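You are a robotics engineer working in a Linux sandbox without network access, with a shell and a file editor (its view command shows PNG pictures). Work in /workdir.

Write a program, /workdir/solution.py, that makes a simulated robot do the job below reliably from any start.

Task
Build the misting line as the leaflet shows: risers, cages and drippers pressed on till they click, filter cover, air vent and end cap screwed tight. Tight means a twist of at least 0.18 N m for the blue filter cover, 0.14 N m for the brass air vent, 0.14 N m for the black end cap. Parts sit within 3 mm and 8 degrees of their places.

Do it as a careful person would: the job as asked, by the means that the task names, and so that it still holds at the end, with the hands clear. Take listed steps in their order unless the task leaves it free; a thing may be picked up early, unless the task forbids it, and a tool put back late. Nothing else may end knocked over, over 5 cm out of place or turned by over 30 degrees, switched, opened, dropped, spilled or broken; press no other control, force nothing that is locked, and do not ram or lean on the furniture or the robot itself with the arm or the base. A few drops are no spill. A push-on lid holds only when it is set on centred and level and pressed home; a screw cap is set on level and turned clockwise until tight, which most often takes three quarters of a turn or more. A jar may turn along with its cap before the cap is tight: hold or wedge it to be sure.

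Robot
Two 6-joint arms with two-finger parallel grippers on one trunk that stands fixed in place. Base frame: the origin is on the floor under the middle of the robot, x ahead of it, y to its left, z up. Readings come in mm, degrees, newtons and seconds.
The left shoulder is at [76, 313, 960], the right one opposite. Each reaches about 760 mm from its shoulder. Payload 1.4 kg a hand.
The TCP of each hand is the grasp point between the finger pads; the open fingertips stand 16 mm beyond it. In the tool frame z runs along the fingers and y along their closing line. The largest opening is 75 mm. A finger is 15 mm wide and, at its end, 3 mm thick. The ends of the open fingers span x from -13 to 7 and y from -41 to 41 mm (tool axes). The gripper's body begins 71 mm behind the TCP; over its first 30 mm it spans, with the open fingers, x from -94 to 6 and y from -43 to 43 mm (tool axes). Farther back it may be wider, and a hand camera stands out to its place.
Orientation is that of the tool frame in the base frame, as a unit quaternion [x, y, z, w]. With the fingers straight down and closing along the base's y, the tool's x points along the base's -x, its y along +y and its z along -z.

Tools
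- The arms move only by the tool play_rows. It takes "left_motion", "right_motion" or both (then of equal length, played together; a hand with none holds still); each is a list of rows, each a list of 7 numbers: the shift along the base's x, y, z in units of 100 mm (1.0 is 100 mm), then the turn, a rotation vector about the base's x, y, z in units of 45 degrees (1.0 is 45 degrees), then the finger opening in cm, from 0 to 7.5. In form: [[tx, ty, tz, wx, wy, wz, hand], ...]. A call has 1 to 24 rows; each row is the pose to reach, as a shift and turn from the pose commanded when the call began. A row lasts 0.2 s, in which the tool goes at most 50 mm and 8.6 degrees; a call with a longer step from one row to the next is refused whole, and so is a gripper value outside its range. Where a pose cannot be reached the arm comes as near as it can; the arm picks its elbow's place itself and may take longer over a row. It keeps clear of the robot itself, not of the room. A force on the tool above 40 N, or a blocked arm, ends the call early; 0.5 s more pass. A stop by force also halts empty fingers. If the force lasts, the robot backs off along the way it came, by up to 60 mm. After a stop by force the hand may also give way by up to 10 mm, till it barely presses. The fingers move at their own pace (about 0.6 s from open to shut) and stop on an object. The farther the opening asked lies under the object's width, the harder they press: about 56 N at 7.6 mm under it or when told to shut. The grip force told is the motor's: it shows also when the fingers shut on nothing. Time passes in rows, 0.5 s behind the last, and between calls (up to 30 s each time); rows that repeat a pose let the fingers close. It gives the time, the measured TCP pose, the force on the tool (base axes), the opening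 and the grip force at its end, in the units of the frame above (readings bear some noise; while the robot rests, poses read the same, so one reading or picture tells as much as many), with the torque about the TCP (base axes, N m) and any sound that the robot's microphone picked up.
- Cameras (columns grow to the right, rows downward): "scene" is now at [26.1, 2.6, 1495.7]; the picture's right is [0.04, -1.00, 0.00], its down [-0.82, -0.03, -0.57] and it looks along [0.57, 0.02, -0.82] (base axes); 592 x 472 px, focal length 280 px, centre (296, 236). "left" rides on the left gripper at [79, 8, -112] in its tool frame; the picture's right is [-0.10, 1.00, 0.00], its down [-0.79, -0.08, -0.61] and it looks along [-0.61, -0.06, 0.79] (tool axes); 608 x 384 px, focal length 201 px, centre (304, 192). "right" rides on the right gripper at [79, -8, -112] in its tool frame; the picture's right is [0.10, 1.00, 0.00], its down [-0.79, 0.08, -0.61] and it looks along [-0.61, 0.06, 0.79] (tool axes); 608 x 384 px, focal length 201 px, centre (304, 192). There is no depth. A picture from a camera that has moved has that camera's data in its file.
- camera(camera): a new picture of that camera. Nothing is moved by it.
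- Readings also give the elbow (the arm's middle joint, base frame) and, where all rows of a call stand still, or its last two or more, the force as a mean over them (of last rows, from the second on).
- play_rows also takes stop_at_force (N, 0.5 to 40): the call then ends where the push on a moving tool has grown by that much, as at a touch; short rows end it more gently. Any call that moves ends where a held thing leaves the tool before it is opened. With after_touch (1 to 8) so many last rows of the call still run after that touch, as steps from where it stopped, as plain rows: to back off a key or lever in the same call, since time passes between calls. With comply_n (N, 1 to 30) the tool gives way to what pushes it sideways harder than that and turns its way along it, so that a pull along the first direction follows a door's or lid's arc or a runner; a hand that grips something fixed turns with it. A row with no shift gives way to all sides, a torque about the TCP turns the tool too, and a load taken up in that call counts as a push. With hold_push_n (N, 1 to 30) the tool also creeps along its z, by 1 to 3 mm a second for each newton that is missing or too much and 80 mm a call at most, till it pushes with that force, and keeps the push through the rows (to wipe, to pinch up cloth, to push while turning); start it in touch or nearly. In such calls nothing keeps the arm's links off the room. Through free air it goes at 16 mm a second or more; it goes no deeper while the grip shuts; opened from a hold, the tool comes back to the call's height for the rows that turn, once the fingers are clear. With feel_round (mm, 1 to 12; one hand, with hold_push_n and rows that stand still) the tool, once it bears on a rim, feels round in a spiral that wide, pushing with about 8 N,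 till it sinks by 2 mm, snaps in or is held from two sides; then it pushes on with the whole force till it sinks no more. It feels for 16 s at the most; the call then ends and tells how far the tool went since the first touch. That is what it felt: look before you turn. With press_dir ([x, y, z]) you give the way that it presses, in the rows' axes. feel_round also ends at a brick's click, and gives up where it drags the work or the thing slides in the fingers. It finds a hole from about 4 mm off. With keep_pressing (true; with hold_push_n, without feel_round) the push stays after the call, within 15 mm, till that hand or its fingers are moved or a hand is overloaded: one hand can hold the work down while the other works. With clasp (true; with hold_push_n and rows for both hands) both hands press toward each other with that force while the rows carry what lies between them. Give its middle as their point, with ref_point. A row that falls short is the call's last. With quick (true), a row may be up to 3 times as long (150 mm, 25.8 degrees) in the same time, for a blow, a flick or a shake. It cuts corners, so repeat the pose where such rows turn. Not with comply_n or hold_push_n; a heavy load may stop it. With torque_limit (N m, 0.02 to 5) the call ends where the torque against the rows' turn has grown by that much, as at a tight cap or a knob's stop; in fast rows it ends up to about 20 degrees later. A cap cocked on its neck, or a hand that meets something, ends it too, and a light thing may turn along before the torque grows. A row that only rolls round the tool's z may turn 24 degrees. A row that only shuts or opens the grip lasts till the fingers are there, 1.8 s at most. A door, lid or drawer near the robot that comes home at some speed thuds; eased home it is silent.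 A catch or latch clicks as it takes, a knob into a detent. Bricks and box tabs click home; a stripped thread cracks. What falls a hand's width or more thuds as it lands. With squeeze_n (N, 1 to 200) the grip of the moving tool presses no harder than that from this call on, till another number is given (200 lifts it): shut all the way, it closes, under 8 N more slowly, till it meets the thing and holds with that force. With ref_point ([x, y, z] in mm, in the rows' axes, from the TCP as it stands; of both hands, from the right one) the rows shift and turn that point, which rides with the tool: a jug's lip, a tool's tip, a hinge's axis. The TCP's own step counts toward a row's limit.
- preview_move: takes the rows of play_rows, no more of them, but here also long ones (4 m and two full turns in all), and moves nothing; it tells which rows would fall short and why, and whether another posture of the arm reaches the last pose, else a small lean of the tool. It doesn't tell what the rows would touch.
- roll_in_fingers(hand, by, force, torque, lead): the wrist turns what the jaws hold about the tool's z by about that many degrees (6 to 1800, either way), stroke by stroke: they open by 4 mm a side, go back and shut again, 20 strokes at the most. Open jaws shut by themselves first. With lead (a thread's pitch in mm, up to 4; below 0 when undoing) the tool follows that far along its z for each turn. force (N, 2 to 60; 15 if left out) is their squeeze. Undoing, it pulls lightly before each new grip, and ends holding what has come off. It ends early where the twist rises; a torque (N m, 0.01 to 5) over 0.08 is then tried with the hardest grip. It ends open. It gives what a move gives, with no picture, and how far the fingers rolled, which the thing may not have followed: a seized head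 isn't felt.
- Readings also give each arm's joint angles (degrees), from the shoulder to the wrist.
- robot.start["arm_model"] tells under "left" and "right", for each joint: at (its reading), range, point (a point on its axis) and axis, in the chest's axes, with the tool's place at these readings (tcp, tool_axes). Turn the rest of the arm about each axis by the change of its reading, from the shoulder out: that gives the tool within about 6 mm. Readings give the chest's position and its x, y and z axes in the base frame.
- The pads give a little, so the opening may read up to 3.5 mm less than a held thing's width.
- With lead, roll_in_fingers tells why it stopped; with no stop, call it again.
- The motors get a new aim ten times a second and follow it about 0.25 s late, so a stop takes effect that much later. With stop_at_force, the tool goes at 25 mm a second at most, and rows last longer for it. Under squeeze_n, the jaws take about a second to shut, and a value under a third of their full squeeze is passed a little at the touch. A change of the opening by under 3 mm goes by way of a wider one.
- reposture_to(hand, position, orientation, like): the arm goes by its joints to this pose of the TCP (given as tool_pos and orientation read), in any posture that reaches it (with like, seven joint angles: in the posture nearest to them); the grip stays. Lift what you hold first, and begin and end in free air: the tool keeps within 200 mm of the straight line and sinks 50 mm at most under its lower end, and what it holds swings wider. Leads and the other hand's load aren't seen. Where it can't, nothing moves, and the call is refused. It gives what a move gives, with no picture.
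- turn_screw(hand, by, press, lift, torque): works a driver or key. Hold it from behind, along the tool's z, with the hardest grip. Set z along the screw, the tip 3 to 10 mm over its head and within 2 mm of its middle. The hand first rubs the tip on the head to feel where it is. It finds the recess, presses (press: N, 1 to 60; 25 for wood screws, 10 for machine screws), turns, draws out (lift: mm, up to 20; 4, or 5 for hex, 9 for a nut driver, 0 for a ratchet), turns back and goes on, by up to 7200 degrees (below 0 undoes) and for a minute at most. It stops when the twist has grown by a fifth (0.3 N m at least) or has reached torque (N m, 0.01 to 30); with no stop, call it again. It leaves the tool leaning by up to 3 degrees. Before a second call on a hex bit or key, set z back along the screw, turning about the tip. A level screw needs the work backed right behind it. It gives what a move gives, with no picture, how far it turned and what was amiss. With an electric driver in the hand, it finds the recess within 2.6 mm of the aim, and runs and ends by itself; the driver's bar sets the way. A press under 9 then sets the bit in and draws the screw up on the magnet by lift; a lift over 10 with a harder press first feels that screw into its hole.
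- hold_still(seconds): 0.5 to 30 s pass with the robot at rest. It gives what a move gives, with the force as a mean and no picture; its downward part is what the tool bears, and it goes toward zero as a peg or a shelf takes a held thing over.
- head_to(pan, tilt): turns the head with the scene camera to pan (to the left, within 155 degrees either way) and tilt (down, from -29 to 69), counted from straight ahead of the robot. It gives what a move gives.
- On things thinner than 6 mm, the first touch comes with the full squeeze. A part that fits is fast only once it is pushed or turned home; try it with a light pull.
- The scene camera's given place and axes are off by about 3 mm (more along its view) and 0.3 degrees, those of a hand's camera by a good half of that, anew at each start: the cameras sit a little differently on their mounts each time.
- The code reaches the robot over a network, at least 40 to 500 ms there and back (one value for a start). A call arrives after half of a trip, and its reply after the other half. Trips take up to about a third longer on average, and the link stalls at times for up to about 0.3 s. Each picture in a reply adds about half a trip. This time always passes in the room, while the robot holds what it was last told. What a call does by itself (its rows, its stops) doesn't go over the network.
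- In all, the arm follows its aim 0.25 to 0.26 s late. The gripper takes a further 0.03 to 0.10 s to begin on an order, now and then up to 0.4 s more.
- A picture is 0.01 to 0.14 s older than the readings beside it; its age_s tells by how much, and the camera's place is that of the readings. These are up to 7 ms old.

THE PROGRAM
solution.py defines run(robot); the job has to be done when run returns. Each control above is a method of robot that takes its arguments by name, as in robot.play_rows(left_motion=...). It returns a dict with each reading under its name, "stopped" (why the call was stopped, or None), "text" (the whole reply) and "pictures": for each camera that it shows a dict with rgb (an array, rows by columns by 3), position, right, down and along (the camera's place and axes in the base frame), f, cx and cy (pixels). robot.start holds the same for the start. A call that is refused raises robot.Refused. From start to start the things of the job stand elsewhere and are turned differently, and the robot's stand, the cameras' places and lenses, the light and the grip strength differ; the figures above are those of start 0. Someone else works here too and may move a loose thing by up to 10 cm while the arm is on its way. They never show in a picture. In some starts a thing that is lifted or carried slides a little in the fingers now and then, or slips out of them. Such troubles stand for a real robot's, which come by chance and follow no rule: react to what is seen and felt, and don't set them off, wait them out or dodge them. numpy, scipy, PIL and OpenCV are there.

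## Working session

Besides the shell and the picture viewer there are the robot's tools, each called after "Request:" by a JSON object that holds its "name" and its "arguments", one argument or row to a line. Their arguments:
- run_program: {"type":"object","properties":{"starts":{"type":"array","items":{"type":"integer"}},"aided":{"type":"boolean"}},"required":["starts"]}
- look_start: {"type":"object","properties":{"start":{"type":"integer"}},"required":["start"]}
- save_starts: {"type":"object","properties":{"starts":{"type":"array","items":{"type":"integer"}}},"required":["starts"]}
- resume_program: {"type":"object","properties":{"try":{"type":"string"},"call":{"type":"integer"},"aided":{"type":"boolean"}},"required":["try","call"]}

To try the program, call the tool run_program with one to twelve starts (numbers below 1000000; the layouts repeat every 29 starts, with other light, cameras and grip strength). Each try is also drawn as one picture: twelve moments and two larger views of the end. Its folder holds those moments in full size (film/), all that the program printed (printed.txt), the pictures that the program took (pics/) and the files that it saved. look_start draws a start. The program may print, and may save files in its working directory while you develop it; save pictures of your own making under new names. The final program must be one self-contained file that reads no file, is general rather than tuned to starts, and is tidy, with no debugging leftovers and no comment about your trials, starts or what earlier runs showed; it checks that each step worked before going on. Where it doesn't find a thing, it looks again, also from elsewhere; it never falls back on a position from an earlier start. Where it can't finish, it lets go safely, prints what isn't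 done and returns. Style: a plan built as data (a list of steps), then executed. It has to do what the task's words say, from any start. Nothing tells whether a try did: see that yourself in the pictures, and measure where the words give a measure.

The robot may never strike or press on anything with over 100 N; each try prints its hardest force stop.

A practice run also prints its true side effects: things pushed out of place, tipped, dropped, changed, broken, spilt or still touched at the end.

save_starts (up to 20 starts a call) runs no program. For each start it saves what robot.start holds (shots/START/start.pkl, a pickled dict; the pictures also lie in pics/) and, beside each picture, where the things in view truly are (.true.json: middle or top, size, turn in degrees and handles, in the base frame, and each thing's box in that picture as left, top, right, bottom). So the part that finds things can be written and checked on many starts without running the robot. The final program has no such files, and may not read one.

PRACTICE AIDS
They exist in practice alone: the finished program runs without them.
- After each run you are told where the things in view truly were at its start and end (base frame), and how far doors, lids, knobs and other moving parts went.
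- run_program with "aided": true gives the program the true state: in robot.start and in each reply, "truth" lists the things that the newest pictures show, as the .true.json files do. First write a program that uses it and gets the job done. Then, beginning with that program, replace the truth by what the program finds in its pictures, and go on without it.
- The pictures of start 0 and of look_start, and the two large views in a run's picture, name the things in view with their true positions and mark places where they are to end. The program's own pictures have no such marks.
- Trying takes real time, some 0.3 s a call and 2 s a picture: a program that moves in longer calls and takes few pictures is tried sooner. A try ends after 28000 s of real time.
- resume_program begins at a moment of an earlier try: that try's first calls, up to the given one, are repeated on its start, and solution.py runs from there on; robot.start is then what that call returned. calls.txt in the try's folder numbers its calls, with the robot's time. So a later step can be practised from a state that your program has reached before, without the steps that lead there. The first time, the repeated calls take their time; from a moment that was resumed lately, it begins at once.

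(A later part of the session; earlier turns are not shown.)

```bash
cd /workdir; sed -n 560,1130p solution.py
```

```text
    def pose(self):
        return self.parent.pose @ self.local if self.parent else self.local

    def put(self, parent, local, doubt, slack=None):
        """Sets the pose anew. The slack is how far it may jump from one picture to the next."""
        self.parent, self.local, self.slack = parent, local, doubt if slack is None else slack
        self.misses = 0
        self.world.cov[self.slot, :] = self.world.cov[:, self.slot] = 0
        self.loosen(doubt)

    def missed(self):
        """Whether the last picture should have shown the body, but showed neither it nor a part in it."""
        best = max(member.score or 0 for member, _ in self.family())
        return self.score is not None and best < (0.25 if self.sure else 0.45)

    def lose(self):
        self.parent = self.local = None
        self.fitted = False

    def loosen(self, doubt):
        self.world.cov[self.slot, self.slot] += doubt

    def jacobian(self):
        J = self.parent.jacobian() if self.parent else np.zeros((6, len(self.world.cov)))
        J[:, self.slot] += adjoint(self.pose)
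        return J

    def nudge(self, step):
        if self.local is not None:
            self.local = self.local @ pose(step[:3], rot(step[3:]))

    def family(self):
        """The body and the parts in it, each with its pose in the body's frame."""
        return [(self, np.eye(4))] + [(part, part.local) for part in self.world.bodies
                                      if part.parent is self and part.local is not None]


def joined(lines, frame):
    """The outlines of several bodies as one, moving with a common frame."""
    lines = [line._replace(slope=line.slope @ adjoint(inverse(body.pose) @ frame)) for body, line in lines]
    return Outline(*map(np.concatenate, zip(*lines)))


class World:
    """Everything the program believes, and the Kalman filter that corrects it."""

    def __init__(self):
        self.cov, self.members, self.arms = np.zeros((0, 0)), [], []
        self.rng = np.random.default_rng(0)
        self.bodies = [Body(self, kind) for kind in ["manifold", "leaflet", *PACKED, *LOOSE]]
        self.line, self.range = self.bodies[0], 220
        for holder, parts in PACKED.items():
            for kind, x, z in parts:
                part = Body(self, kind)
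                part.home = (self.of_kind(holder)[0], pose((x, 0, z)))
                part.put(*part.home, IN_HOLE)
                self.bodies.append(part)

    def enrol(self, member, count):
        self.members.append(member)
        self.cov = np.pad(self.cov, (0, count))
        return slice(len(self.cov) - count, len(self.cov))

    def of_kind(self, kind):
        return [body for body in self.bodies if body.kind == kind]

    def nudge(self, step):
        for member in self.members:
            member.nudge(step[member.slot])

    def solids(self):
        """The bodies that have a pose, and their solids followed by those of the arms."""
        bodies = [arm.fingers for arm in self.arms] + [body for body in self.bodies if body.known]
        solids = [([lit(piece, -0.2) for piece in body.pieces] if body.held else body.pieces, body.pose)
                  for body in bodies]
        return bodies, solids + [solid for arm in self.arms for solid in arm.solids()]

    def sights(self, view):
        """Each body that the view should show, its outline, and how the states move it before the camera."""
        bodies, solids = self.solids()
        own, camera = view.camera.parent, view.camera.jacobian()
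        numbers = [i for i, body in enumerate(bodies)
                   if body.kind != "fingers" or body.parent is own and not own.load]
        seen = [(bodies[i], line) for i, line in zip(numbers, outlines(view, solids, numbers)) if line]
        seen.sort(key=lambda pair: (pair[0].kind != "fingers", pair[0].kind == "leaflet", pair[0] is not self.line,
                                    -len(pair[1].uv)))
        return [(body, line, adjoint(inverse(body.pose)) @ (body.jacobian() - camera)) for body, line in seen]

    def align(self, view):
        """A first correction of an unsure camera, from all that stands on the table together."""
        lines = [(body, line) for body, line, _ in self.sights(view)
                 if body.kind != "leaflet" and body.parent not in self.arms]
        if lines:
            whole = joined(lines, self.line.pose)
            H = adjoint(inverse(self.line.pose)) @ (self.line.jacobian() - view.camera.jacobian())
            cov = H @ self.cov @ H.T
            doubt = np.sqrt(np.median(np.einsum("nki,ij,nkj->n", whole.slope, cov, whole.slope)))
            if doubt > 2:
                twist = view.search(whole, cov, self.rng, 2500 if doubt > 5 else 600)
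                return self.cov @ H.T @ np.linalg.solve(cov + 1e-9 * np.eye(6), twist)
        return np.zeros(len(self.cov))

    def observe(self, view):
        """Corrects the model by one picture, and scores every body that it should show."""
        total = self.align(view) if self.line.known else np.zeros(len(self.cov))
        self.nudge(total)
        for _ in range(3):
            view.pose = view.camera.pose
            step, cov, shift = -total, self.cov.copy(), 0
            for body in self.bodies:
                body.score = None
            for body, line, H in self.sights(view):
                mean, doubt = H @ step, H @ cov @ H.T
                fit = view.fit(line, doubt + np.outer(mean, mean), self.rng)
                if body.slack.any() and fit.score < 0.8:
                    wide = doubt + np.outer(mean, mean) + body.slack
                    jump = view.fit(line, wide, self.rng)
                    odds = jump.twist @ np.linalg.solve(wide + 1e-6 * np.eye(6), jump.twist)
                    if jump.score - 0.015 * odds > max(fit.score + 0.1, 0.52):
                        fit, doubt = jump, doubt + body.slack
                        cov[body.slot, body.slot] += body.slack
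                if fit.score < 0.4:
                    body.score = fit.score if contrast(line).sum() > 600 else None
                    continue
                body.score = fit.score
                pull, gain = fit.pull - fit.info @ mean, np.linalg.inv(np.eye(6) + fit.info @ doubt)
                gain = cov @ H.T @ gain
                step = step + gain @ pull
                cov -= gain @ fit.info @ H @ cov
                shift = max(shift, np.abs(line.slope @ fit.twist).mean())
            self.nudge(step)
            total += step
            if shift < 0.8:
                break
        self.cov, view.pose = (cov + cov.T) / 2, view.camera.pose
        for body in self.bodies:
            if body.score is not None and not self.line.missed():
                body.misses = body.misses + 1 if body.missed() else 0

    def proposals(self, view, body, turns, count):
        """Free places on the table where the picture has the colours of the body, turned in one of these ways."""
        painted = np.zeros_like(view.rgb) + np.float32(TABLE_TOP)
        for pieces, T in self.solids()[1]:
            for piece in pieces:
                uv, ahead = view.project(carry(T, piece.corners))
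                if (ahead > 5).sum() > 2:
                    hull = cv2.convexHull(np.clip(uv[ahead > 5], -9000, 9000).round().astype(np.int32))
                    cv2.fillConvexPoly(painted, hull, VAGUE if piece.tone == PAPER else piece.tone)
        corners = np.vstack([piece.corners for piece in body.pieces])
        size, middle = np.ptp(corners, axis=0).max(), (corners.min(0) + corners.max(0)) / 2
        stride, centre = 1 if size < 100 else 2, [550, 0, TABLE]
        grid, maps, found = WORK_AREA[::stride, ::stride], {}, []
        floor = carry(inverse(view.pose), np.dstack([grid, 0 * grid[..., 0] + TABLE])).astype(np.float32)
        allowed = np.ones(grid.shape[:2], bool)
        if self.line.known and body.kind != "leaflet":
            place = carry(inverse(self.line.pose), np.dstack([grid, 0 * allowed]))
            allowed = (np.abs(place[..., 0] - 200) < self.range + 180) & (place[..., 1] < self.range)
        for spot in body.not_at:
            allowed &= np.linalg.norm(grid - spot, axis=2) > 12
        for R in turns:
            lift = UP * -(corners @ R.T)[:, 2].min() - (R @ middle) * [1, 1, 0]
            score = np.zeros(grid.shape[:2], np.float32)
            for point, colour, weight in self.sample(body, pose(lift + centre, R), view.pose[:3, 3]):
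                if colour not in maps:
                    free = np.nan_to_num(1 - resemblance(painted, colour) / 0.87)
                    maps[colour] = (resemblance(view.rgb, colour) * free + 0.15 * (1 - free)).astype(np.float32)
                c = floor + np.float32((point - centre) @ view.pose[:3, :3])
                uv = c[..., :2] / np.maximum(c[..., 2:], 1) * np.float32(view.f) + np.float32(view.centre)
                score += weight * cv2.remap(maps[colour], uv, None, cv2.INTER_LINEAR)
            score -= 0.7 * cv2.GaussianBlur(score, (0, 0), min(size, 90) / 3 / stride)
            peaks = (score == cv2.dilate(score, np.ones((9, 9)))) & (score > 0.12) & allowed
            found += [(s, pose(lift + [*xy, TABLE], R)) for s, xy in zip(score[peaks], grid[peaks])]
        found.sort(key=lambda pair: -pair[0])
        inside = middle + (corners[::3] - middle) * 0.7
        free = ((s, T) for s, T in found if self.room(carry(T, inside), floor=False).min() > -2
                and (body.kind not in PACKED or view.shows(carry(T, corners))))
        return list(itertools.islice(free, count))

    def sample(self, body, T, eye):
        """Some points of the body and its parts that the eye sees, with their colours and weights."""
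        solids, points, tones = [(member.pieces, T @ local) for member, local in body.family()], [], []
        pieces = [(number, piece, at) for number, (pieces, at) in enumerate(solids) for piece in pieces]
        for number, piece, at in pieces:
            mix = self.rng.dirichlet([0.6 / len(piece.corners) ** 0.5] * len(piece.corners), 150)
            rays = unit(carry(at, mix @ piece.corners) - eye)
            depth, who, rgb = cast([solids[number]], eye, rays)
            own = (who == 0) & (np.abs(np.log(rgb / piece.tone)).max(1) < 0.3)
            points += list((eye + rays * depth[:, None])[own][:max(36 // len(pieces), 2)])
            tones += [piece.tone] * (len(points) - len(tones))
        return [(point, tone, 1 / tones.count(tone) / len(set(tones))) for point, tone in zip(points, tones)]

    def trial(self, view, body, doubt):
        """Moves a body, with the parts in it, onto the nearest outline that fits. Gives the score."""
        members, score = [member for member, _ in body.family()], 0
        for _ in range(2):
            bodies, solids = self.solids()
            lines = outlines(view, solids, [bodies.index(member) for member in members])
            if any(lines):
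                whole = joined([pair for pair in zip(members, lines) if pair[1]], body.pose)
                fit = view.fit(whole, doubt, self.rng, 0.85)
                body.nudge(fit.twist)
                score = fit.score
        return score

    def find_at_home(self, view, part):
        """Tells whether a missing part is in its holder."""
        if part.home and part.home[0].known:
            part.put(*part.home, IN_HOLE)
            part.sure = self.trial(view, part, 2 * IN_HOLE) > 0.55
            if not part.sure:
                part.lose()
        return part.known

    def find(self, view, body, lying=False):
        """Looks for one body, whose place isn't sure, all over a picture. Tells whether it was found."""
        if lying:
            doubt, turns = spread(3, 3, 8), [rot(UP * a * DEG) @ rot([0, 90 * DEG, 0]) for a in range(0, 360, 20)]
        else:
            doubt, turns = STANDING, [rot(UP * yaw * DEG) for yaw in YAWS.get(body.kind, [0])]
        before, body.parent, body.local = (body.parent, body.local), None, None
        best = (0.9 if body.kind in YAWS else 1.22 if view.camera.parent else 1.12, None)
        for colour, body.local in self.proposals(view, body, turns, 12 if lying else 6):
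            score = self.trial(view, body, doubt * (9 if body.kind == "leaflet" else 1.7))
            if score > 0.5 and score + colour > best[0]:
                best = (score + colour, body.local)
        body.parent, body.local = before
        if best[1] is not None and not (body.known and np.linalg.norm(gap(body.pose, best[1])[:3]) < 5):
            body.put(None, best[1], doubt, 0 * doubt if body is self.line else doubt)
        body.sure = best[1] is not None and (body.kind in YAWS or view.camera.parent is not None)
        return best[1] is not None

    def room(self, points, ignore=(), floor=True):
        """Each point's distance, up to 30, from the table and from all bodies but the ignored ones."""
        least = np.minimum(points[:, 2] - TABLE, 30) if floor else np.full(len(points), 30.0)
        low, high = points.min(0), points.max(0)
        for body in self.bodies:
            if body.known and body not in ignore:
                T = body.pose
                for piece in body.pieces:
                    middle, reach = carry(T, piece.middle), (piece.size + 30) ** 2
                    if ((middle - np.clip(middle, low, high)) ** 2).sum() < reach:
                        near = np.flatnonzero(((points - middle) ** 2).sum(1) < reach)
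                        if len(near):
                            least[near] = np.minimum(least[near], piece.distance(carry(inverse(T), points[near])))
        return least


# ---------------------------------------------------------------- the arms

JOINTS = [0, 1, 3, 4, 5, 6]     # the third of the seven readings belongs to no joint
FRICTION = np.radians([0.13, 0.45, 0.15, 0.2, 0.2, 0.15])       # how far each joint trails its aim
STIFFNESS = np.array([80, 80, 80, 10, 10, 10])      # N m per radian


class Chain:
    """The nominal kinematics of one arm."""

    def __init__(self, start, side):
        model = start["arm_model"][side]
        chest = pose(start["chest position"], np.transpose(start["chest axes"]))
        self.zero, self.limits = np.radians(model["at"])[JOINTS], np.radians(model["range"])[JOINTS]
        self.points = carry(chest, model["point"])[JOINTS]
        self.axes = unit(np.array(model["axis"])[JOINTS] @ chest[:3, :3].T)
        u, _, v = np.linalg.svd(chest[:3, :3] @ np.transpose(model["tool_axes"]))
        self.tool = pose(carry(chest, model["tcp"]), u @ v)
        self.span = np.linalg.norm(np.diff(self.points[1:4], axis=0), axis=1).sum()

    def forward(self, q):
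        """The tool's pose, and a point on each joint's axis with its direction."""
        R, t, points, axes = np.eye(3), np.zeros(3), [], []
        for point, axis, angle in zip(self.points, self.axes, q - self.zero):
            points.append(R @ point + t)
            axes.append(R @ axis)
            R = R @ rot(axis * angle)
            t = points[-1] - R @ point
        return pose(t, R) @ self.tool, np.array(points), np.array(axes)

    def solve(self, T, q=None):
        """Joint angles for a pose, or None."""
        if q is None:
            q = np.array([self.heading(T[:3, 3]) * self.axes[0, 2], 0.7, 1.4, 0.5, 1.57, 0])
        if np.linalg.norm(carry(T @ inverse(self.tool), self.points[3]) - self.points[1]) > self.span + 110:
            return None
        weight = np.array([1, 1, 1, 200, 200, 200])
        for _ in range(16):
            now, points, axes = self.forward(q)
            error = gap(now, T) * weight
            if np.abs(error).max() < 0.03:
                return q
            J = np.c_[np.cross(axes, now[:3, 3] - points), axes].T * weight[:, None]
            step = np.linalg.solve(J.T @ J + 4 * np.eye(6), J.T @ error)
            q = np.clip(q + step * min(1, 0.5 / np.abs(step).max()), *self.limits.T)
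        return None

    def heading(self, point):
        return np.arctan2(*(point - self.points[0])[1::-1])

    def weights(self, q):
        """The torque of gravity on each joint, roughly, in N m."""
        tool, points, axes = self.forward(q)
        masses = [(2, points[1:3].mean(0), 1.3), (3, points[2:4].mean(0), 1.0), (4, points[4], 0.4),
                  (5, points[5], 0.35), (6, carry(tool, [-35, 0, -95]), 0.75)]
        levers = np.cross(axes, UP)
        return sum(0.00981 * kg * (np.arange(6) < n) * (levers * (at - points)).sum(1) for n, at, kg in masses)


class Arm:
    """Where one hand truly is: its readings, and the joints' offset, play and sag and the stand's shift."""

    parent, known = None, True
    PLAY = 0.12 * DEG

    def __init__(self, world, start, side):
        self.world, self.side, self.chain = world, side, Chain(start, side)
        self.slot, self.errors = world.enrol(self, 21), np.zeros(21)
        self.errors[15] = 0.4 * DEG
        world.cov[self.slot, self.slot] = np.diag(np.r_[
            np.radians([0.4, 0.6, 0.7, 2.5, 1.2, 2.5]), [self.PLAY] * 6, np.radians([0, 0.06, 0.1, 0.3, 0.3, 0.3]),
            7, 7, 5] ** 2)
        self.fingers, self.camera, self.load = Body(world, "fingers"), Body(world, "camera"), None
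        self.fingers.put(self, np.eye(4), np.zeros((6, 6)))
        self.q, self.width, self.bias, self.pictures = np.radians(start[side + "_joint angles"])[JOINTS], None, 0, 0
        self.update(start)
        R = self.reading[:3, :3].T @ picture_pose(start["pictures"][side])[:3, :3]
        self.mount = pose((79, 7.7 if side == "left" else -7.7, -112.4), R)
        self.camera.put(self, self.mount, spread(1.2, 2.2, 0.2, 0.2))
        self.opening, self.lead, self.gripped = self.width, np.zeros(6), None
        world.arms.append(self)

    def update(self, reply):
        """Takes in the readings of a reply; joints that have moved have a new play."""
        side, cov = self.side, self.world.cov
        self.told = pose(reply[side + "_tool_pos"], Rotation.from_quat(reply[side + "_orientation"]).as_matrix())
        self.reading = pose(self.bias + np.zeros(3)) @ self.told
        self.force, self.torque = np.array(reply[side + "_force"]), np.array(reply[side + "_torque"])
        before, self.q = self.q, np.radians(reply[side + "_joint angles"])[JOINTS]
        travel = np.abs(self.q - before)
        kept, play = np.exp(-travel / (1.5 * DEG)), self.slot.start + np.arange(6, 12)
        self.errors[6:12] *= kept
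        cov[play] *= kept[:, None]
        cov[:, play] *= kept
        cov[play, play] += (1 - kept ** 2) * self.PLAY ** 2
        cov[play - 6, play - 6] += travel * (0.08 * DEG) ** 2
        if self.width is None or abs(reply[side + "_width"] - self.width) > 0.15:
            self.width = reply[side + "_width"]
            self.fingers.pieces, self.rest = hand_shape(self.width)
        self.refresh()

    def pictured(self, picture):
        """A picture's own pose is the newest reading; it also shows the bias of the others."""
        self.reading = picture_pose(picture) @ inverse(self.mount)
        self.pictures += 1
        self.bias = self.bias + (self.reading[:3, 3] - self.told[:3, 3] - self.bias) / min(self.pictures, 10)
        self.refresh()

    def bend(self, q):
        return self.errors[:6] + self.errors[6:12] + self.errors[12:18] * self.chain.weights(q)

    def refresh(self):
        bent, self.joints, self.axes = self.chain.forward(self.q + self.bend(self.q))
        self.joints += self.errors[18:]
        self.pose = pose(self.errors[18:]) @ bent @ inverse(self.chain.forward(self.q)[0]) @ self.reading

    def nudge(self, step):
        self.errors += step
        self.refresh()

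    def jacobian(self):
        J, twists = np.zeros((6, len(self.world.cov))), np.c_[np.cross(self.joints, self.axes), self.axes].T
        J[:, self.slot] = np.c_[twists, twists, twists * self.chain.weights(self.q), np.eye(6, 3)]
        return J

    def solids(self):
        return [(self.rest, self.pose), ([rod(VAGUE, *self.joints[i:i + 2], 55) for i in (1, 2)], np.eye(4))]

    def pose_at(self, q):
        return pose(self.errors[18:]) @ self.chain.forward(q + self.bend(q))[0]

    def angles(self, T, near=None, margin=1.0):
        """The joint readings at which the hand truly has the pose T, or None if that is too near a limit."""
        q = self.chain.solve(pose(-self.errors[18:]) @ T, None if near is None else near + self.bend(near))
        if q is not None:
            q = q - self.bend(q - self.bend(q))
            low, high = self.chain.limits.T + margin * np.radians([[3, 3, 18, 3, 8, 3], [-3, -3, -3, -3, -8, -3]])
            if (q > low).all() and (q < high).all():
                return q
        return None

    def here(self):
        q = self.angles(self.pose, self.q, margin=-1)
        return self.q if q is None else q

    def aims(self, path, gain):
        """The present aim of the joints, and those along a path, which lead it by what friction takes."""
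        q, lead = self.here(), self.lead
        aims = [q + lead]
        for goal in path:
            lead = np.clip(lead + gain * (goal - q), -FRICTION, FRICTION)
            aims.append(goal + lead)
            q = goal
        return aims

    def along(self, q, poses, margin=0.1):
        """Joint readings from q on through a list of poses, or None."""
        path = [q]
        for T in poses:
            path.append(self.angles(T, path[-1], margin))
            if path[-1] is None:
                return None
        return path[1:]

    def straight(self, q, target, speed=30, margin=0.3):
        start = self.pose_at(q)
        step = gap(start, target)
        rows = max(np.linalg.norm(step[:3]) / speed, np.linalg.norm(step[3:]) / (6.5 * DEG))
        return self.along(q, [moved(start, share * step) for share in eased(rows)], margin)

    def sweep(self, q, goal):
        """Joint readings along an even turn of all joints from q to goal."""
        poses = [self.chain.forward(q + (goal - q) * share)[0] for share in np.linspace(0, 1, 7)]
        steps = np.array([gap(a, b) for a, b in zip(poses, poses[1:])])
        rows = 6 * max(np.linalg.norm(steps[:, :3], axis=1).max() / 36,
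                       np.linalg.norm(steps[:, 3:], axis=1).max() / (6.5 * DEG))
        return [q + (goal - q) * share for share in eased(rows)]

    def nodded(self, q, rise):
        """Joint readings with the hand that much higher, by the shoulder alone: no other joint can stick."""
        tool, points, axes = self.chain.forward(q)
        return q + np.eye(6)[1] * rise / np.cross(axes[1], tool[:3, 3] - points[1])[2]

    def strain(self, q, force):
        """How far the joints' aims must lead q for the hand to push down with that force at the pinch."""
        tool, points, axes = self.chain.forward(q)
        return np.cross(axes, carry(tool, PINCH) - points) @ -UP * force / 1000 / STIFFNESS

    def hold(self, part, local, canted=False):
        """The fingers have centred the part between them. It can still slide, and turn about the pinch."""
        def play(slide, side, roll, pitch):
            at_pinch = adjoint(pose(UP * GRIPS[part.kind][0]))
            return at_pinch @ np.diag([slide, side, slide, roll * DEG, pitch * DEG, 0]) ** 2 @ at_pinch.T

        if canted:
            part.put(self, local, play(1.5, 1.5, 5, 5), play(3, 3, 12, 12))
        else:
            up = unit(local[:3, 2] * [1, 0, 1])
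            part.put(self, pose(local[:3, 3] * [1, 0, 1], np.c_[np.cross([0, 1, 0], up), [0, 1, 0], up]),
                     play(0.6, 0.25, 1.0, 1.5), play(2.5, 0.2, 1.0, 6))
        self.load, self.gripped, part.fitted = part, part.local, False

    def points(self, width=None):
        """Points on the hand and on what it holds, in the tool's frame."""
        points = [hand_points(round(self.width if width is None else width), self.mount[1, 3])]
        if self.load:
            points += [carry(self.load.local, piece.corners) for piece in self.load.pieces]
        return np.vstack(points)


def eased(rows):
    """Shares of a way, at most 1 / rows apart, that start and end gently."""
    steps = np.array([0.5] + [1] * max(int(rows), 1) + [0.6, 0.25])
    return steps.cumsum() / steps.sum()


# ---------------------------------------------------------------- moving and looking

HEAD_POSES = ((0, 52), (8, 56), (-8, 48))
# For each hand, the places that it looks at, in the manifold's frame.
LOOKOUTS = (((80, -90), (-70, -90), (170, -170), (-90, 40), (130, 40)),
            ((320, -90), (480, -20), (230, -170), (480, -170), (330, 50)))


class Trouble(Exception):
    """Something went wrong that another attempt may mend."""


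class Rig:
    """The robot's controls, kept in step with the model."""

    def __init__(self, robot):
        self.robot, self.world = robot, World()
        self.arms = [Arm(self.world, robot.start, side) for side in ("left", "right")]
        self.head, self.heard, self.surveyed = Body(self.world, "camera"), "", False

    def call(self, name, **arguments):
        try:
            reply = getattr(self.robot, name)(**arguments)
        except self.robot.Refused as refusal:
            raise Trouble(f"{name} was refused: {refusal}")
        if name != "camera":
            for arm in self.arms:
                arm.update(reply)
        self.heard += str(reply.get("heard", ""))
        return reply

    def turn_head(self, pan, tilt):
        self.call("head_to", pan=pan, tilt=tilt)
        self.head.local = None

    def look(self, arm=None):
        """Takes a picture with a hand's camera, or the head's, and corrects the model by it."""
        name = arm.side if arm else "scene"
        picture = self.call("camera", camera=name)["pictures"][name]
        if arm:
            arm.pictured(picture)
        elif not self.head.known:
            self.head.put(None, picture_pose(picture), spread(2.5, 3.5, 0.35, 0.35))
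        view = View(picture, arm.camera if arm else self.head)
        self.world.observe(view)
        return view

    def send(self, arm, steps, opening=None, **options):
        """Plays rows given as shift and turn from the commanded pose."""
        arm.opening = float(np.clip(arm.opening if opening is None else opening, 0, 75))
        rows = [[*map(float, np.r_[step[:3] / 100, step[3:] / (45 * DEG)]), arm.opening / 10] for step in steps]
        return self.call("play_rows", **{arm.side + "_motion": rows}, **options)

    def follow(self, arm, path, opening=None, lead=2.5, bearing=0, **options):
        """Moves through a list of joint readings; a stop on the way is a Trouble unless an option asks for one."""
        if path is None:
            raise Trouble("out of reach")
        for first in range(0, len(path), 24):
            aims = arm.aims(path[first:first + 24], lead)
            if bearing:
                aims[1:] = [q + arm.strain(q, bearing) for q in aims[1:]]
            poses = [arm.chain.forward(q)[0] for q in aims]
            reply = self.send(arm, [gap(poses[0], T) for T in poses[1:]], opening, **options)
            arm.lead = aims[-1] - arm.here() if bearing else np.clip(aims[-1] - arm.here(), -FRICTION, FRICTION)
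            if reply["stopped"]:
                arm.lead = np.zeros(6)
                if not options:
                    raise Trouble(f"the {arm.side} arm was stopped: {reply['stopped']}")
                break
        return reply

    def push(self, arm, q, force):
        """Aims at joint readings, and so far beyond them that the hand bears straight down there with the force."""
        start, strain = arm.here() + arm.lead, arm.strain(q, force)
        aim = q + strain + np.clip(strain, -FRICTION, FRICTION) * (STIFFNESS > 10)
        poses = [arm.chain.forward(start + (aim - start) * share)[0] for share in (0, *eased(4))]
        reply = self.send(arm, [gap(poses[0], T) for T in poses[1:]])
        arm.lead = aim - arm.here()
        if reply["stopped"]:
            raise Trouble(f"the {arm.side} arm was stopped: {reply['stopped']}")

    def nod(self, arm, rise):
        q = arm.here()
        self.follow(arm, [arm.nodded(q, rise * share) for share in eased(2)])

    def relax(self, arm):
        """Takes the strain off the arm: the pose that it has becomes its aim."""
        self.call("reposture_to", hand=arm.side, position=arm.told[:3, 3].tolist(),
                  orientation=Rotation.from_matrix(arm.told[:3, :3]).as_quat().tolist(),
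                  like=np.insert(arm.q / DEG, 2, 0).tolist())
        arm.lead = np.zeros(6)

    def move(self, arm, target, speed=30, opening=None, **options):
        return self.follow(arm, arm.straight(arm.here(), target, speed, margin=0.1), opening, **options)

    def settle(self, arm, target, level, height, tries=5):
        """Corrects the soft arm until it rests at the target, asking less with each try. Tells whether it does."""
        for count in range(tries + 1):
            error = gap(arm.pose, target() if callable(target) else target)
            off = max(np.hypot(*error[:2]) / level, abs(error[2]) / height, np.linalg.norm(error[3:]) / (1.2 * DEG))
            if off < 1 + max(count - 1, 0) * 0.3:
                return True
            if count < tries:
                self.move(arm, moved(arm.pose, error * [0.65, 0.65, 0.5, 0.4, 0.4, 0.4]), 10, lead=0)
        return False

    def grip(self, arm, opening, squeeze=None):
        options = {"squeeze_n": squeeze} if squeeze else {}
```

```bash
cd /workdir; sed -n 1130,1727p solution.py
```

```text
        options = {"squeeze_n": squeeze} if squeeze else {}
        return self.send(arm, [np.zeros(6)] * 3, opening, **options)

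    def travel(self, arm, target, opening=None):
        """Goes up, over and down to a pose in free air, above everything that stands loose."""
        world, q, goal = self.world, arm.here(), arm.angles(target, margin=0.3)
        points = arm.points(max(arm.width, opening or 0))
        tops = [carry(body.pose, piece.corners)[:, 2].max() for body in world.bodies for piece in body.pieces
                if body.known and body.kind != "leaflet" and not body.fitted and body is not arm.load]
        floor = max(tops, default=TABLE + 200) + 20
        if goal is None:
            raise Trouble("out of reach")
        for extra in (0, 25, 50, 80, 120):
            up, down = (self.lifted(arm, at, points, floor + extra) for at in (q, goal))
            over = arm.sweep(up[-1], down[-1])
            if all(world.room(carry(arm.pose_at(at), points), [arm.load]).min() > 11 for at in over[1:-2]):
                if len(up) > 1:
                    self.follow(arm, up[1:])
                return self.follow(arm, arm.sweep(arm.here(), down[-1]) + down[::-1], opening)
        raise Trouble("no free way")

    @staticmethod
    def lifted(arm, q, points, floor):
        """The way straight up from q until the points are above the floor, leaning forward where reach runs out."""
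        T = arm.pose_at(q)
        rise = floor - carry(T, points)[:, 2].min()
        if rise > 3:
            for lean in (0, 5, 10, 20):
                top = moved(raised(T, rise), np.r_[0, 0, 0, -T[:3, 1] * lean * DEG])
                path = arm.straight(q, top)
                if path:
                    return [q] + path
        return [q]

    def park(self, arm):
        sign = 1 if arm.side == "left" else -1
        target = pose((320, 420 * sign, 1010), tool_axes(0, 25 * DEG))
        if np.linalg.norm(gap(arm.pose, target)[:3]) > 40:
            self.travel(arm, target)

    def clear_for(self, arm):
        for other in self.arms:
            if other is not arm:
                self.park(other)

    def viewpoint(self, arm, point, distance, swing=0.0):
        """A pose from which the hand's camera looks down at the point, past the fingers."""
        for tilt in (20, 30, 40, 50, 60):
            R = tool_axes(arm.chain.heading(point) + swing, tilt * DEG)
            sight = unit(R @ arm.mount[:3, :3] @ [0, -0.5, 1])
            T = pose(point - sight * distance - R @ arm.mount[:3, 3], R)
            T = raised(T, max(0, TABLE + 125 - carry(T, arm.points())[:, 2].min()))
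            for up, back in itertools.product((0, 40), (0, 40)):
                at = pose(-back * unit(sight * [1, 1, 0])) @ raised(T, up)
                if arm.angles(at) is not None and self.world.room(carry(at, arm.points()), [arm.load]).min() > 28:
                    return at
        return None

    def look_at(self, arm, point, distance):
        target = self.viewpoint(arm, point, distance)
        if target is not None:
            self.clear_for(arm)
            self.travel(arm, target)
            self.recognise(self.look(arm))

    def recognise(self, view, lying=False):
        """Looks for all bodies that are missing or in doubt; those that are seen not to be there are given up."""
        world = self.world
        loose = [body for body in world.bodies if not (body.fitted or body.held or body is world.line and body.known)
                 and (body.kind not in PACKED or any(part.parent is body for part in world.bodies))]
        for body in loose:
            if body.known and body.misses > body.sure and not (body.parent and body.parent.misses):
                body.not_at = [] if body.sure else body.not_at[-3:] + [body.pose[:2, 3]]
                body.lose()
            elif view.camera.parent and (body.score or 0) > 0.5:
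                body.sure = True
        for body in loose:
            if body.home:
                if body.local is None and body.home[0].known and not world.find_at_home(view, body):
                    world.find(view, body, lying)
            elif not body.known or body.missed() or not (body.sure or body.parent):
                world.find(view, body, lying)

    def survey(self):
        """Finds the kit with the head's camera, then measures it, and the arms, with the hands' cameras."""
        world = self.world
        for arm in self.arms:
            self.park(arm)
        for pan, tilt in HEAD_POSES:
            self.turn_head(pan, tilt)
            self.recognise(self.look())
            if world.line.known:
                break
        else:
            raise Trouble("the manifold isn't in sight")
        for arm, spots in zip(self.arms, LOOKOUTS):
            for distance, spot in zip((300, 260, 230), spots):
                self.look_at(arm, carry(world.line.pose, [*spot, 0]), distance)
        self.surveyed = True


# ---------------------------------------------------------------- picking and placing

# A hold is the pose of a part in the tool's frame; start and end are the hand's headings at the ends of a carry.
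Way = namedtuple("Way", "cost part arm hold start end")
SWINGS = np.radians([0, 6, -6, 12, -12, 25, -25, 40, -40, 55, -55, 70, -70, 90, -90])
TILTS = np.radians([35, 40, 30, 45, 25, 50, 55, 20, 58, 61, 63, 65, 67])
CANTS = np.radians([0, -30, 30])
AWKWARD = 2.8   # the cost from which a carry in two stages is considered
GAPE = 13       # how much wider than a part the fingers open to take it
PARTING = 8     # and to let it go


def holding(kind, tilt, cant=0.0):
    """The hold on an upright part of fingers that lean like that; canted fingers take it lower."""
    R = tool_axes(0, tilt, cant)
    return inverse(pose(UP * (GRIPS[kind][0] - 5 * abs(cant)) - R @ PINCH, R))


def bringing(hold, foot, heading):
    """The tool's pose that sets a part, held like that, upright with its foot there."""
    R = tool_axes(heading, 0)
    R = aiming(R @ hold[:3, 2], UP) @ R
    return pose(foot - R @ hold[:3, 3], R)


class Handler(Rig):
    """Picks parts up and brings them to places."""

    def ease(self, arm, T, width, ignore, rise, bend=0):
        """How awkward it is to come straight down to a pose: 0 at best, None if it can't be done."""
        q = arm.angles(T)
        top = None if q is None else arm.angles(raised(T, rise), q)
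        if top is None or q[2] < bend:
            return None
        points, share = hand_points(round(width), arm.mount[1, 3]), 1.5
        need = np.minimum(0.2 + 0.12 * np.linalg.norm(points - PINCH - points * [0, 1, 0], axis=1), 11)
        for height in (0, 12, 30, 55, 85):
            share = min(share, (self.world.room(carry(raised(T, height), points), ignore) / need).min())
            if share < 0.5:
                return None
        return 1.5 - share + (max(0.0, 62 - min(q[2], top[2]) / DEG) / 24) ** 2

    def stance(self, arm, part, hold, foot, gape=GAPE, rise=40):
        """The cost and the heading of the best way to hold the part at a place, or None."""
        best, cant = None, np.arctan(-hold[1, 2] / hold[0, 2])
        for swing in SWINGS:
            heading, cost = arm.chain.heading(foot) + swing - cant, 0.25 * abs(swing)
            if best and cost > best[0]:
                break
            awkward = self.ease(arm, bringing(hold, foot, heading), GRIPS[part.kind][1] + gape, [part], rise)
            if awkward is not None and (not best or cost + awkward < best[0]):
                best = (cost + awkward, heading)
        return best

    def way(self, parts, ending, source=None, cant=0.0):
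        """The best Way to carry one of the parts; ending(arm, part, hold) gives the stance at the far end."""
        best = None
        for tilt, arm in itertools.product(TILTS, self.arms):
            cost, hold = 0.6 * abs(tilt - TILTS[0]), holding(parts[0].kind, tilt, cant)
            if best and cost > best.cost:
                continue
            starts = [(self.stance(arm, part, hold, part.pose[:3, 3] if source is None else source), part)
                      for part in parts]
            start, part = min([pair for pair in starts if pair[0]], key=lambda pair: pair[0], default=(None, None))
            end = start and ending(arm, part, hold)
            if end and (not best or cost + start[0] + end[0] < best.cost):
                best = Way(cost + start[0] + end[0], part, arm, hold, start[1], end[1])
        return best

    def stock(self, kind):
        return [part for part in self.world.of_kind(kind) if part.known and not part.fitted]

    def search(self, kind):
        """Looks for parts of a kind, with the head's camera and then from one place after another with the hands'."""
        for arm in self.arms:
            self.park(arm)
        for pan, tilt in HEAD_POSES:
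            self.turn_head(pan, tilt)
            self.recognise(self.look())
            if self.stock(kind):
                return self.stock(kind)
        for arm, spots in zip(self.arms, LOOKOUTS):
            for spot in spots:
                self.look_at(arm, carry(self.world.line.pose, [*spot, 0]), 230)
                if self.stock(kind):
                    return self.stock(kind)
        raise Trouble(f"no {kind} is in sight")

    def free_spots(self, part):
        """Places on the table with room around them, those in easiest reach of both hands first."""
        spots = np.array([(x, y, TABLE) for x in range(370, 560, 15) for y in range(-300, 301, 15)], float)
        room = np.min([self.world.room(spots + [x, y, 8], [part], floor=False)
                       for x, y in ((0, 0), (-25, 0), (0, 22), (0, -22))], axis=0)
        spots = spots[room > 27]
        return spots[np.argsort(np.linalg.norm(spots[:, :2] - [430, 0], axis=1))]

    def route(self, parts, ending):
        """The best Way for one of the parts. Where one carry is too awkward, it ends at a spot on the table."""
        best, stop = self.way(parts, ending), None
        least = best.cost if best else np.inf
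        for cant, part in itertools.product(CANTS, parts):
            if least > AWKWARD and self.way([part], lambda *_: (0, 0), cant=cant):
                for spot in self.free_spots(part)[::5][:24]:
                    first = self.way([part], lambda arm, _, hold: self.stance(arm, part, hold, spot), cant=cant)
                    second = first and self.way([part], ending, spot)
                    if second:
                        cost = first.cost + second.cost + 0.5 + abs(cant)
                        if cost < least:
                            best, stop, least = first, spot, cost
                        break
        if best is None:
            raise Trouble(f"no way to bring a {parts[0].kind} to its place")
        return best, stop

    def approach(self, way):
        """Brings the open fingers down around a part."""
        part, arm, (pinch, width) = way.part, way.arm, GRIPS[way.part.kind]
        above = height_of(part.kind) - pinch + 22

        def target(height=0.0):
            return bringing(way.hold, part.pose[:3, 3] + UP * height, way.start)

        self.clear_for(arm)
        self.travel(arm, target(above + 6), width + GAPE)
        planned = part.pose[:3, 3]
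        self.recognise(self.look(arm))
        if not part.known or part.misses or np.linalg.norm(part.pose[:3, 3] - planned) > 8:
            raise Trouble(f"the {part.kind} isn't where it was")
        self.settle(arm, target(above), 1.5, 5)
        self.move(arm, target(7), 12)
        self.settle(arm, target(1), 1.0, 1.5)
        self.look(arm)
        if part.missed():
            raise Trouble(f"the {part.kind} isn't between the fingers")
        if not self.settle(arm, target(), 0.8, 0.9, 11):
            raise Trouble(f"the hand doesn't come to rest at the {part.kind}")

    def pick(self, way):
        part, arm = way.part, way.arm
        self.approach(way)
        local, opening, canted = inverse(arm.pose) @ part.pose, arm.opening, abs(way.hold[1, 2]) > 0.1
        self.grip(arm, 0, 200)
        if abs(arm.width + 1.4 - GRIPS[part.kind][1]) > (6 if canted else 2.4):
            self.grip(arm, opening)
            part.loosen(part.slack)
            raise Trouble(f"the grip on the {part.kind} is wrong")
        if part.parent and part.parent.kind in PACKED:
            part.parent.loosen(spread(1.5, 0, 0, 1))
        arm.hold(part, local, canted)
        self.move(arm, raised(arm.pose, 24), 8)
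        self.inspect(arm)

    def inspect(self, arm):
        """Makes sure that the hand still holds its part, and measures how."""
        part = arm.load
        if arm.width < GRIPS[part.kind][1] / 2:
            raise Trouble(f"the {part.kind} has slipped out")
        self.look(arm)
        if part.missed():
            part.put(arm, arm.gripped, part.slack / 9, 4 * part.slack)
            self.look(arm)
            part.slack = part.slack / 4

    def open_on(self, arm, part):
        self.relax(arm)
        self.grip(arm, max(GRIPS[part.kind][1], arm.width) + PARTING)
        arm.load = None

    def rise(self, arm, part):
        """Lifts the open fingers off a part, and looks at it."""
        self.move(arm, raised(arm.pose, height_of(part.kind) - GRIPS[part.kind][0] + 25), 10)
        self.look(arm)

    def set_down(self, arm, spot, heading):
        part = arm.load
        self.travel(arm, bringing(part.local, spot + UP * 22, heading))
        self.inspect(arm)
        self.move(arm, bringing(part.local, spot + UP * 3, heading), 8)
        self.settle(arm, bringing(part.local, spot + UP * 2, heading), 3, 2)
        self.push(arm, arm.nodded(arm.here(), TABLE - part.pose[2, 3]), 1.5)
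        self.open_on(arm, part)
        part.put(None, pose([*part.pose[:2, 3], TABLE]), STANDING)
        self.rise(arm, part)


# ---------------------------------------------------------------- fitting

# One part to fit. Its socket is on the manifold, x from the filter, or on the part of an earlier step.
# The part's foot enters the socket at the height mouth and ends at the height seat.
Step = namedtuple("Step", "name kind host x mouth seat fastening twist", defaults=[0.0])
LAY, CLICK, SCREW = "lay", "click", "screw"
THREAD, PITCH = 6, 2        # how far a cap comes down while it is screwed on, in all and in a turn
TWIST_MARGIN = 0.3          # what the joints' friction may add to a torque reading
ATTEMPTS = 7
STROKE = np.radians(np.arange(-60, 61, 5))
SEARCH = np.mgrid[-4:4.1:0.2, -4:4.1:0.2].reshape(2, -1).T


class Fitter(Handler):
    """Carries out the steps."""

    def __init__(self, robot):
        super().__init__(robot)
        self.parts = {kind: self.world.of_kind(kind)[0] for kind in ("manifold", *PACKED)}

    def socket(self, step, height):
        return carry(self.parts[step.host].pose, [step.x, 0, height])

    def placing(self, step, part):
        """The part's pose from its seat."""
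        return pose((-step.x, 0, -step.seat)) @ inverse(self.parts[step.host].pose) @ part.pose

    def overhang(self, step):
        """How far the parts fitted before stand out of the socket."""
        mouth = self.socket(step, step.mouth)
        return max([0] + [part.pose[2, 3] + height_of(part.kind) - mouth[2] for part in self.world.bodies
                          if part.fitted and np.linalg.norm(part.pose[:2, 3] - mouth[:2]) < 10])

    def ending(self, step):
        def stance(arm, part, hold):
            rise = step.mouth - step.seat + self.overhang(step) + 26
            best = self.stance(arm, part, hold, self.socket(step, step.seat), PARTING, rise)
            if best and step.fastening == SCREW:
                low, high = self.stroke(arm, part, hold, step, best[1])
                return (best[0] + 2 / (high - low), best[1]) if high - low > 24 * DEG else None
            return best
        return stance

    def fetch(self, step):
        """Gets a part for the step into a hand, by way of the table where no hand reaches both places."""
        for arm in self.arms:
            if arm.load:
                stance = abs(arm.load.local[1, 2]) < 0.1 and self.ending(step)(arm, arm.load, arm.load.local)
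                if stance:
                    return arm, stance[1]
                self.put_back(arm)
        for _ in range(2):
            parts = self.stock(step.kind) or self.search(step.kind)
            way, spot = self.route(parts, self.ending(step))
            self.pick(way)
            if spot is None:
                return way.arm, way.end
            self.set_down(way.arm, spot, way.end)
        raise Trouble(f"the {step.kind} can't be brought to its place")

    def put_back(self, arm):
        """Puts the held part into its holder, or on a free spot of the table."""
        part = arm.load
        if part.home:
            holder, (x, _, seat) = part.home[0], part.home[1][:3, 3]
            step = Step("", part.kind, holder.kind, x, height_of(holder.kind), seat, LAY)
            stance = self.ending(step)(arm, part, part.local)
            if stance:
                self.insert(arm, step, stance[1])
                self.push_home(arm, step)
                self.open_on(arm, part)
                part.put(*part.home, IN_HOLE)
                return self.rise(arm, part)
        for spot in self.free_spots(part):
            stance = self.stance(arm, part, part.local, spot)
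            if stance:
                return self.set_down(arm, spot, stance[1])
        raise Trouble(f"there is no place to put the {part.kind} down")

    def insert(self, arm, step, heading):
        """Brings the held part over its socket and into the mouth."""
        def target(height):
            return bringing(arm.load.local, self.socket(step, step.mouth) + UP * height, heading)

        clear, self.heard = self.overhang(step), ""
        self.travel(arm, target(clear + 24))
        self.inspect(arm)
        if clear:
            self.move(arm, target(clear + 9), 10)
            self.settle(arm, target(clear + 5), 1.0, 2.5)
        self.move(arm, target(8), 8)
        self.settle(arm, target(4.5), 1.2, 2.5, 3)
        chance, drift = np.exp(-0.5 * ((SEARCH @ rot(UP * heading)[:2, :2] / [1.2, 0.7]) ** 2).sum(1)), np.zeros(2)
        for count in range(14):
            if count % 2 == 0:
                self.inspect(arm)
            aim = SEARCH[cv2.GaussianBlur(chance.reshape(41, 41), (0, 0), 2.5).argmax()] - drift
            landed = self.tap(arm, self.socket(step, step.mouth) + [*aim, 0], heading, min(step.mouth - step.seat, 6))
            if landed is None:
                return
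            chance *= 1 - 0.7 * np.exp(-(np.linalg.norm(SEARCH - aim - landed, axis=1) / 0.7) ** 4)
            drift += (np.clip(landed, -2, 2) - drift) / min(count + 2, 4)
        self.move(arm, target(clear + 24), 10)
        if step.name:
            self.put_back(arm)
        raise Trouble(f"the {step.kind} doesn't go in")

    def tap(self, arm, mouth, heading, depth):
        """Touches the part down lightly. If it stays on the rim, lifts it again and tells where it landed."""
        def place():
            return arm.load.pose[:3, 3] - mouth

        landing = arm.angles(bringing(arm.load.local, mouth, heading), arm.here(), margin=0.1)
        if landing is None:
            raise Trouble("out of reach")
        self.settle(arm, lambda: arm.pose_at(arm.nodded(landing, np.clip(place()[2], 2.5, 5))), 0.45, 1.5, 4)
        self.nod(arm, -place()[2] - 3.5)
        touched = place()
        if touched[2] > -0.55 * depth:
            self.push(arm, arm.nodded(arm.here(), -max(touched[2], 0)), 1.5)
        pressed = place()
        if pressed[2] < -0.55 * depth:
            return None
        self.relax(arm)
        self.nod(arm, 4.5 - place()[2])
        return (0.7 * touched + 0.3 * pressed)[:2]

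    def push_home(self, arm, step):
        """Presses the part straight down, a little harder each time, until it has clicked or is seen to be down."""
        part, rest = arm.load, THREAD * (step.fastening == SCREW)
        seated = bringing(part.local, self.socket(step, step.seat + rest), heading_of(arm.pose))
        self.follow(arm, arm.straight(arm.here(), raised(seated, 2), 5, 0.1), bearing=0.5)
        for force in (2, 4, 7, 10):
            self.push(arm, arm.angles(seated, arm.here(), margin=-1), force)
            if step.fastening != CLICK:
                self.look(arm)
            place = self.placing(step, part)[:3, 3] - UP * rest
            down = np.hypot(*place[:2]) < 2.8 and place[2] < (4.5 if step.fastening == LAY else 2.8)
            if "snap" in self.heard if step.fastening == CLICK else down:
                return
            if force > 2 and (step.fastening != CLICK or place[2] > 6):
                break
        raise Trouble(f"the {step.kind} doesn't go home")

    def stroke(self, arm, cap, hold, step, heading):
        """The headings between which the hand can swing about a cap, with room and with its elbow bent."""
        free = [self.ease(arm, bringing(hold, self.socket(step, step.seat), heading + swing),
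                          GRIPS[cap.kind][1] + PARTING, [cap], 12, 42 * DEG) is not None for swing in STROKE]
        middle = len(STROKE) // 2
        left, right = ((side + [False]).index(False) for side in (free[middle + 1:], free[middle - 1::-1]))
        return heading + STROKE[middle - right], heading + STROKE[middle + left]

    def swing(self, arm, cap, hold, end, speed, **options):
        """Swings the hand about a cap, to a heading; slowly where the elbow has far to go."""
        start, q = heading_of(arm.pose), arm.here()
        for rows in abs(end - start) / speed / DEG * np.array([1, 1.4, 2]):
            headings = start + (end - start) * eased(rows)
            path = arm.along(q, [bringing(hold, cap.pose[:3, 3], heading) for heading in headings])
            if path is None or np.abs(np.diff(path, axis=0))[:, 2].max() < 0.75 * speed * DEG:
                break
        return self.follow(arm, path and path + path[-1:] * 2, **options)

    def screw(self, arm, step, cap):
        """Turns a cap clockwise, stroke by stroke, until it is tight. The fingers begin and end open."""
        hold, turned = holding(cap.kind, np.arccos(-arm.pose[2, 2])), 0
        low, high = self.stroke(arm, cap, hold, step, heading_of(arm.pose))
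        if high - low < 19 * DEG:
            raise Trouble(f"there is no room to turn the {cap.kind}")
        for count in range(int(1700 * DEG / (high - low + 0.1) * 1.3)):
            self.swing(arm, cap, hold, high, 7)
            if count < 2 or count % 4 == 0:
                self.look(arm)
            self.settle(arm, bringing(hold, cap.pose[:3, 3], high), 1.5, 2.5, 3)
            self.grip(arm, 0)
            if abs(arm.width + 1.4 - GRIPS[cap.kind][1]) > 3:
                self.open_on(arm, cap)
                raise Trouble(f"the grip on the {cap.kind} is wrong")
            start, tight = heading_of(arm.pose), False
            while not tight and heading_of(arm.pose) > low + 12 * DEG:
                if not self.swing(arm, cap, hold, low + 3 * DEG, 5, lead=0, bearing=1.5,
                                  torque_limit=0.3 if turned > 800 * DEG else 0.45)["stopped"]:
                    break
                tight = self.tighten(arm, step, cap, low)
            turn = start - heading_of(arm.pose)
            turned += turn
            cap.local = raised(cap.local, -min(PITCH * turn / (2 * np.pi), max(self.placing(step, cap)[2, 3], 0)))
            cap.loosen(spread(0, 0.3, 0))
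            self.open_on(arm, cap)
            if tight:
                return
        raise Trouble(f"the {cap.kind} doesn't get tight")

    def tighten(self, arm, step, cap, low):
        """Turns on by small steps. Tells whether the twist has risen well above what is asked."""
        for count in range(10):
            if heading_of(arm.pose) < low or count > 3 and arm.torque[2] < 0.15:
                break
            nudge = gap(arm.pose, swung(arm.pose, cap.pose[:3, 3], -2.5 * DEG))
            self.send(arm, [nudge / 2] + [nudge] * 4)
            if arm.torque[2] > step.twist + TWIST_MARGIN:
                return True
        return False

    def begun(self, step):
        """The Way to a cap that an earlier attempt has left on its thread, or None."""
        caps = [cap for cap in self.stock(step.kind) if step.fastening == SCREW and not cap.held
                and np.linalg.norm(self.placing(step, cap)[:3, 3] - UP * THREAD / 2) < THREAD]
        return self.way(caps, self.ending(step)) if caps else None

    def fit(self, step):
        host, seat, way = self.parts[step.host], pose((step.x, 0, step.seat)), self.begun(step)
        if way:
            arm, part = way.arm, way.part
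            self.approach(way)
        else:
            arm, heading = self.fetch(step)
            part = arm.load
            self.insert(arm, step, heading)
            self.push_home(arm, step)
            self.open_on(arm, part)
            part.put(host, raised(seat, THREAD), spread(0.3, 0.7, 1), spread(0.5, 1.5, 2))
        if step.fastening == SCREW:
            self.screw(arm, step, part)
        part.put(host, seat, spread(0.4, 1, 1.5), spread(2, 5, 5))
        if step.fastening == CLICK:
            self.accept(step, part)
        self.rise(arm, part)
        if not part.fitted:
            self.confirm(arm, step, part)

    def accept(self, step, part):
        part.fitted, self.parts[step.name] = True, part
        seat = part.local if step.fastening == LAY else pose((step.x, 0, step.seat))
        part.put(part.parent, seat, spread(0.3, 0.3, 0.7))

    def confirm(self, arm, step, part):
        """Makes sure by sight that a part which has been let go sits in its place."""
        for again in (True, False):
            place = self.placing(step, part)
            if (part.score or 0) > 0.33 and np.linalg.norm(place[:3, 3]) < 3 and place[2, 2] > np.cos(8 * DEG):
                return self.accept(step, part)
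            if again:
                self.rise(arm, part)
        if part.missed():
            part.lose()
        raise Trouble(f"the {step.kind} doesn't sit in its place")

    def recover(self):
        """After a trouble: notes what has been lost and lifts the hands clear."""
        for arm in self.arms:
            if arm.load and arm.width < GRIPS[arm.load.kind][1] / 2:
                arm.load.lose()
                arm.load = None
            if self.world.room(carry(arm.pose, arm.points()), [arm.load]).min() < 20:
                self.relax(arm)
                if not arm.load and arm.opening == 0:
                    self.grip(arm, max(arm.width + PARTING, 20))
                floor = carry(arm.pose, arm.points())[:, 2].min() + 40
                self.follow(arm, self.lifted(arm, arm.here(), arm.points(), floor))
                self.recognise(self.look(arm))

    def carry_out(self, step):
        """Tries a step until it has worked, or too often. Tells whether it is done."""
        for attempt in range(ATTEMPTS):
            try:
                if attempt:
                    self.recover()
                if not self.surveyed:
                    self.survey()
                if step.name not in self.parts:
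                    self.fit(step)
                return True
            except Trouble as trouble:
                print(f"{step.name}: {trouble}")
        return False

    def leave(self):
        """Puts down what the hands still hold, and takes them clear of everything."""
        for arm in self.arms:
            for last in (False, False, True):
                try:
                    if arm.load and last:
                        self.open_on(arm, arm.load)
                    self.recover()
                    if arm.load:
                        self.put_back(arm)
                    self.park(arm)
                    break
                except Trouble as trouble:
                    print(f"{arm.side} hand: {trouble}")


COLOURS = {"green": GREEN_PORT, "yellow": YELLOW_PORT, "blue": BLUE_PORT}
PLAN = [
    Step("seal", "seal", "manifold", FILTER, 72, 55.5, LAY),
    Step("screen", "screen", "manifold", FILTER, 72, 55, LAY),
    Step("cover", "cover", "manifold", FILTER, 72, 60, SCREW, 0.18),
    Step("end cap", "end cap", "manifold", END, 64, 52, SCREW, 0.14),
    Step("vent", "vent", "manifold", VENT, 63, 51.5, SCREW, 0.14),
    *[Step(f"dripper {n + 1}", "dripper", "manifold", x, 62, 48.5, CLICK) for n, x in enumerate(RED_PORTS)],
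    *[Step(f"{colour} riser", f"{colour} riser", "manifold", x, 62, 48.5, CLICK) for colour, x in COLOURS.items()],
    *[Step(f"{colour} nozzle", "nozzle", f"{colour} riser", 0, 87.8, 78.3, LAY) for colour in COLOURS],
    *[Step(f"{colour} spinner", "spinner", f"{colour} nozzle", 0, 28.1, 20, LAY) for colour in COLOURS],
    *[Step(f"{colour} cage", "cage", f"{colour} riser", 0, 87.8, 78.3, CLICK) for colour in COLOURS],
]


def run(robot):
    fitter = Fitter(robot)
    left = list(itertools.dropwhile(fitter.carry_out, PLAN))
    fitter.leave()
    print("Not done: " + ", ".join(step.name for step in left) if left else "The misting line is built.")
```

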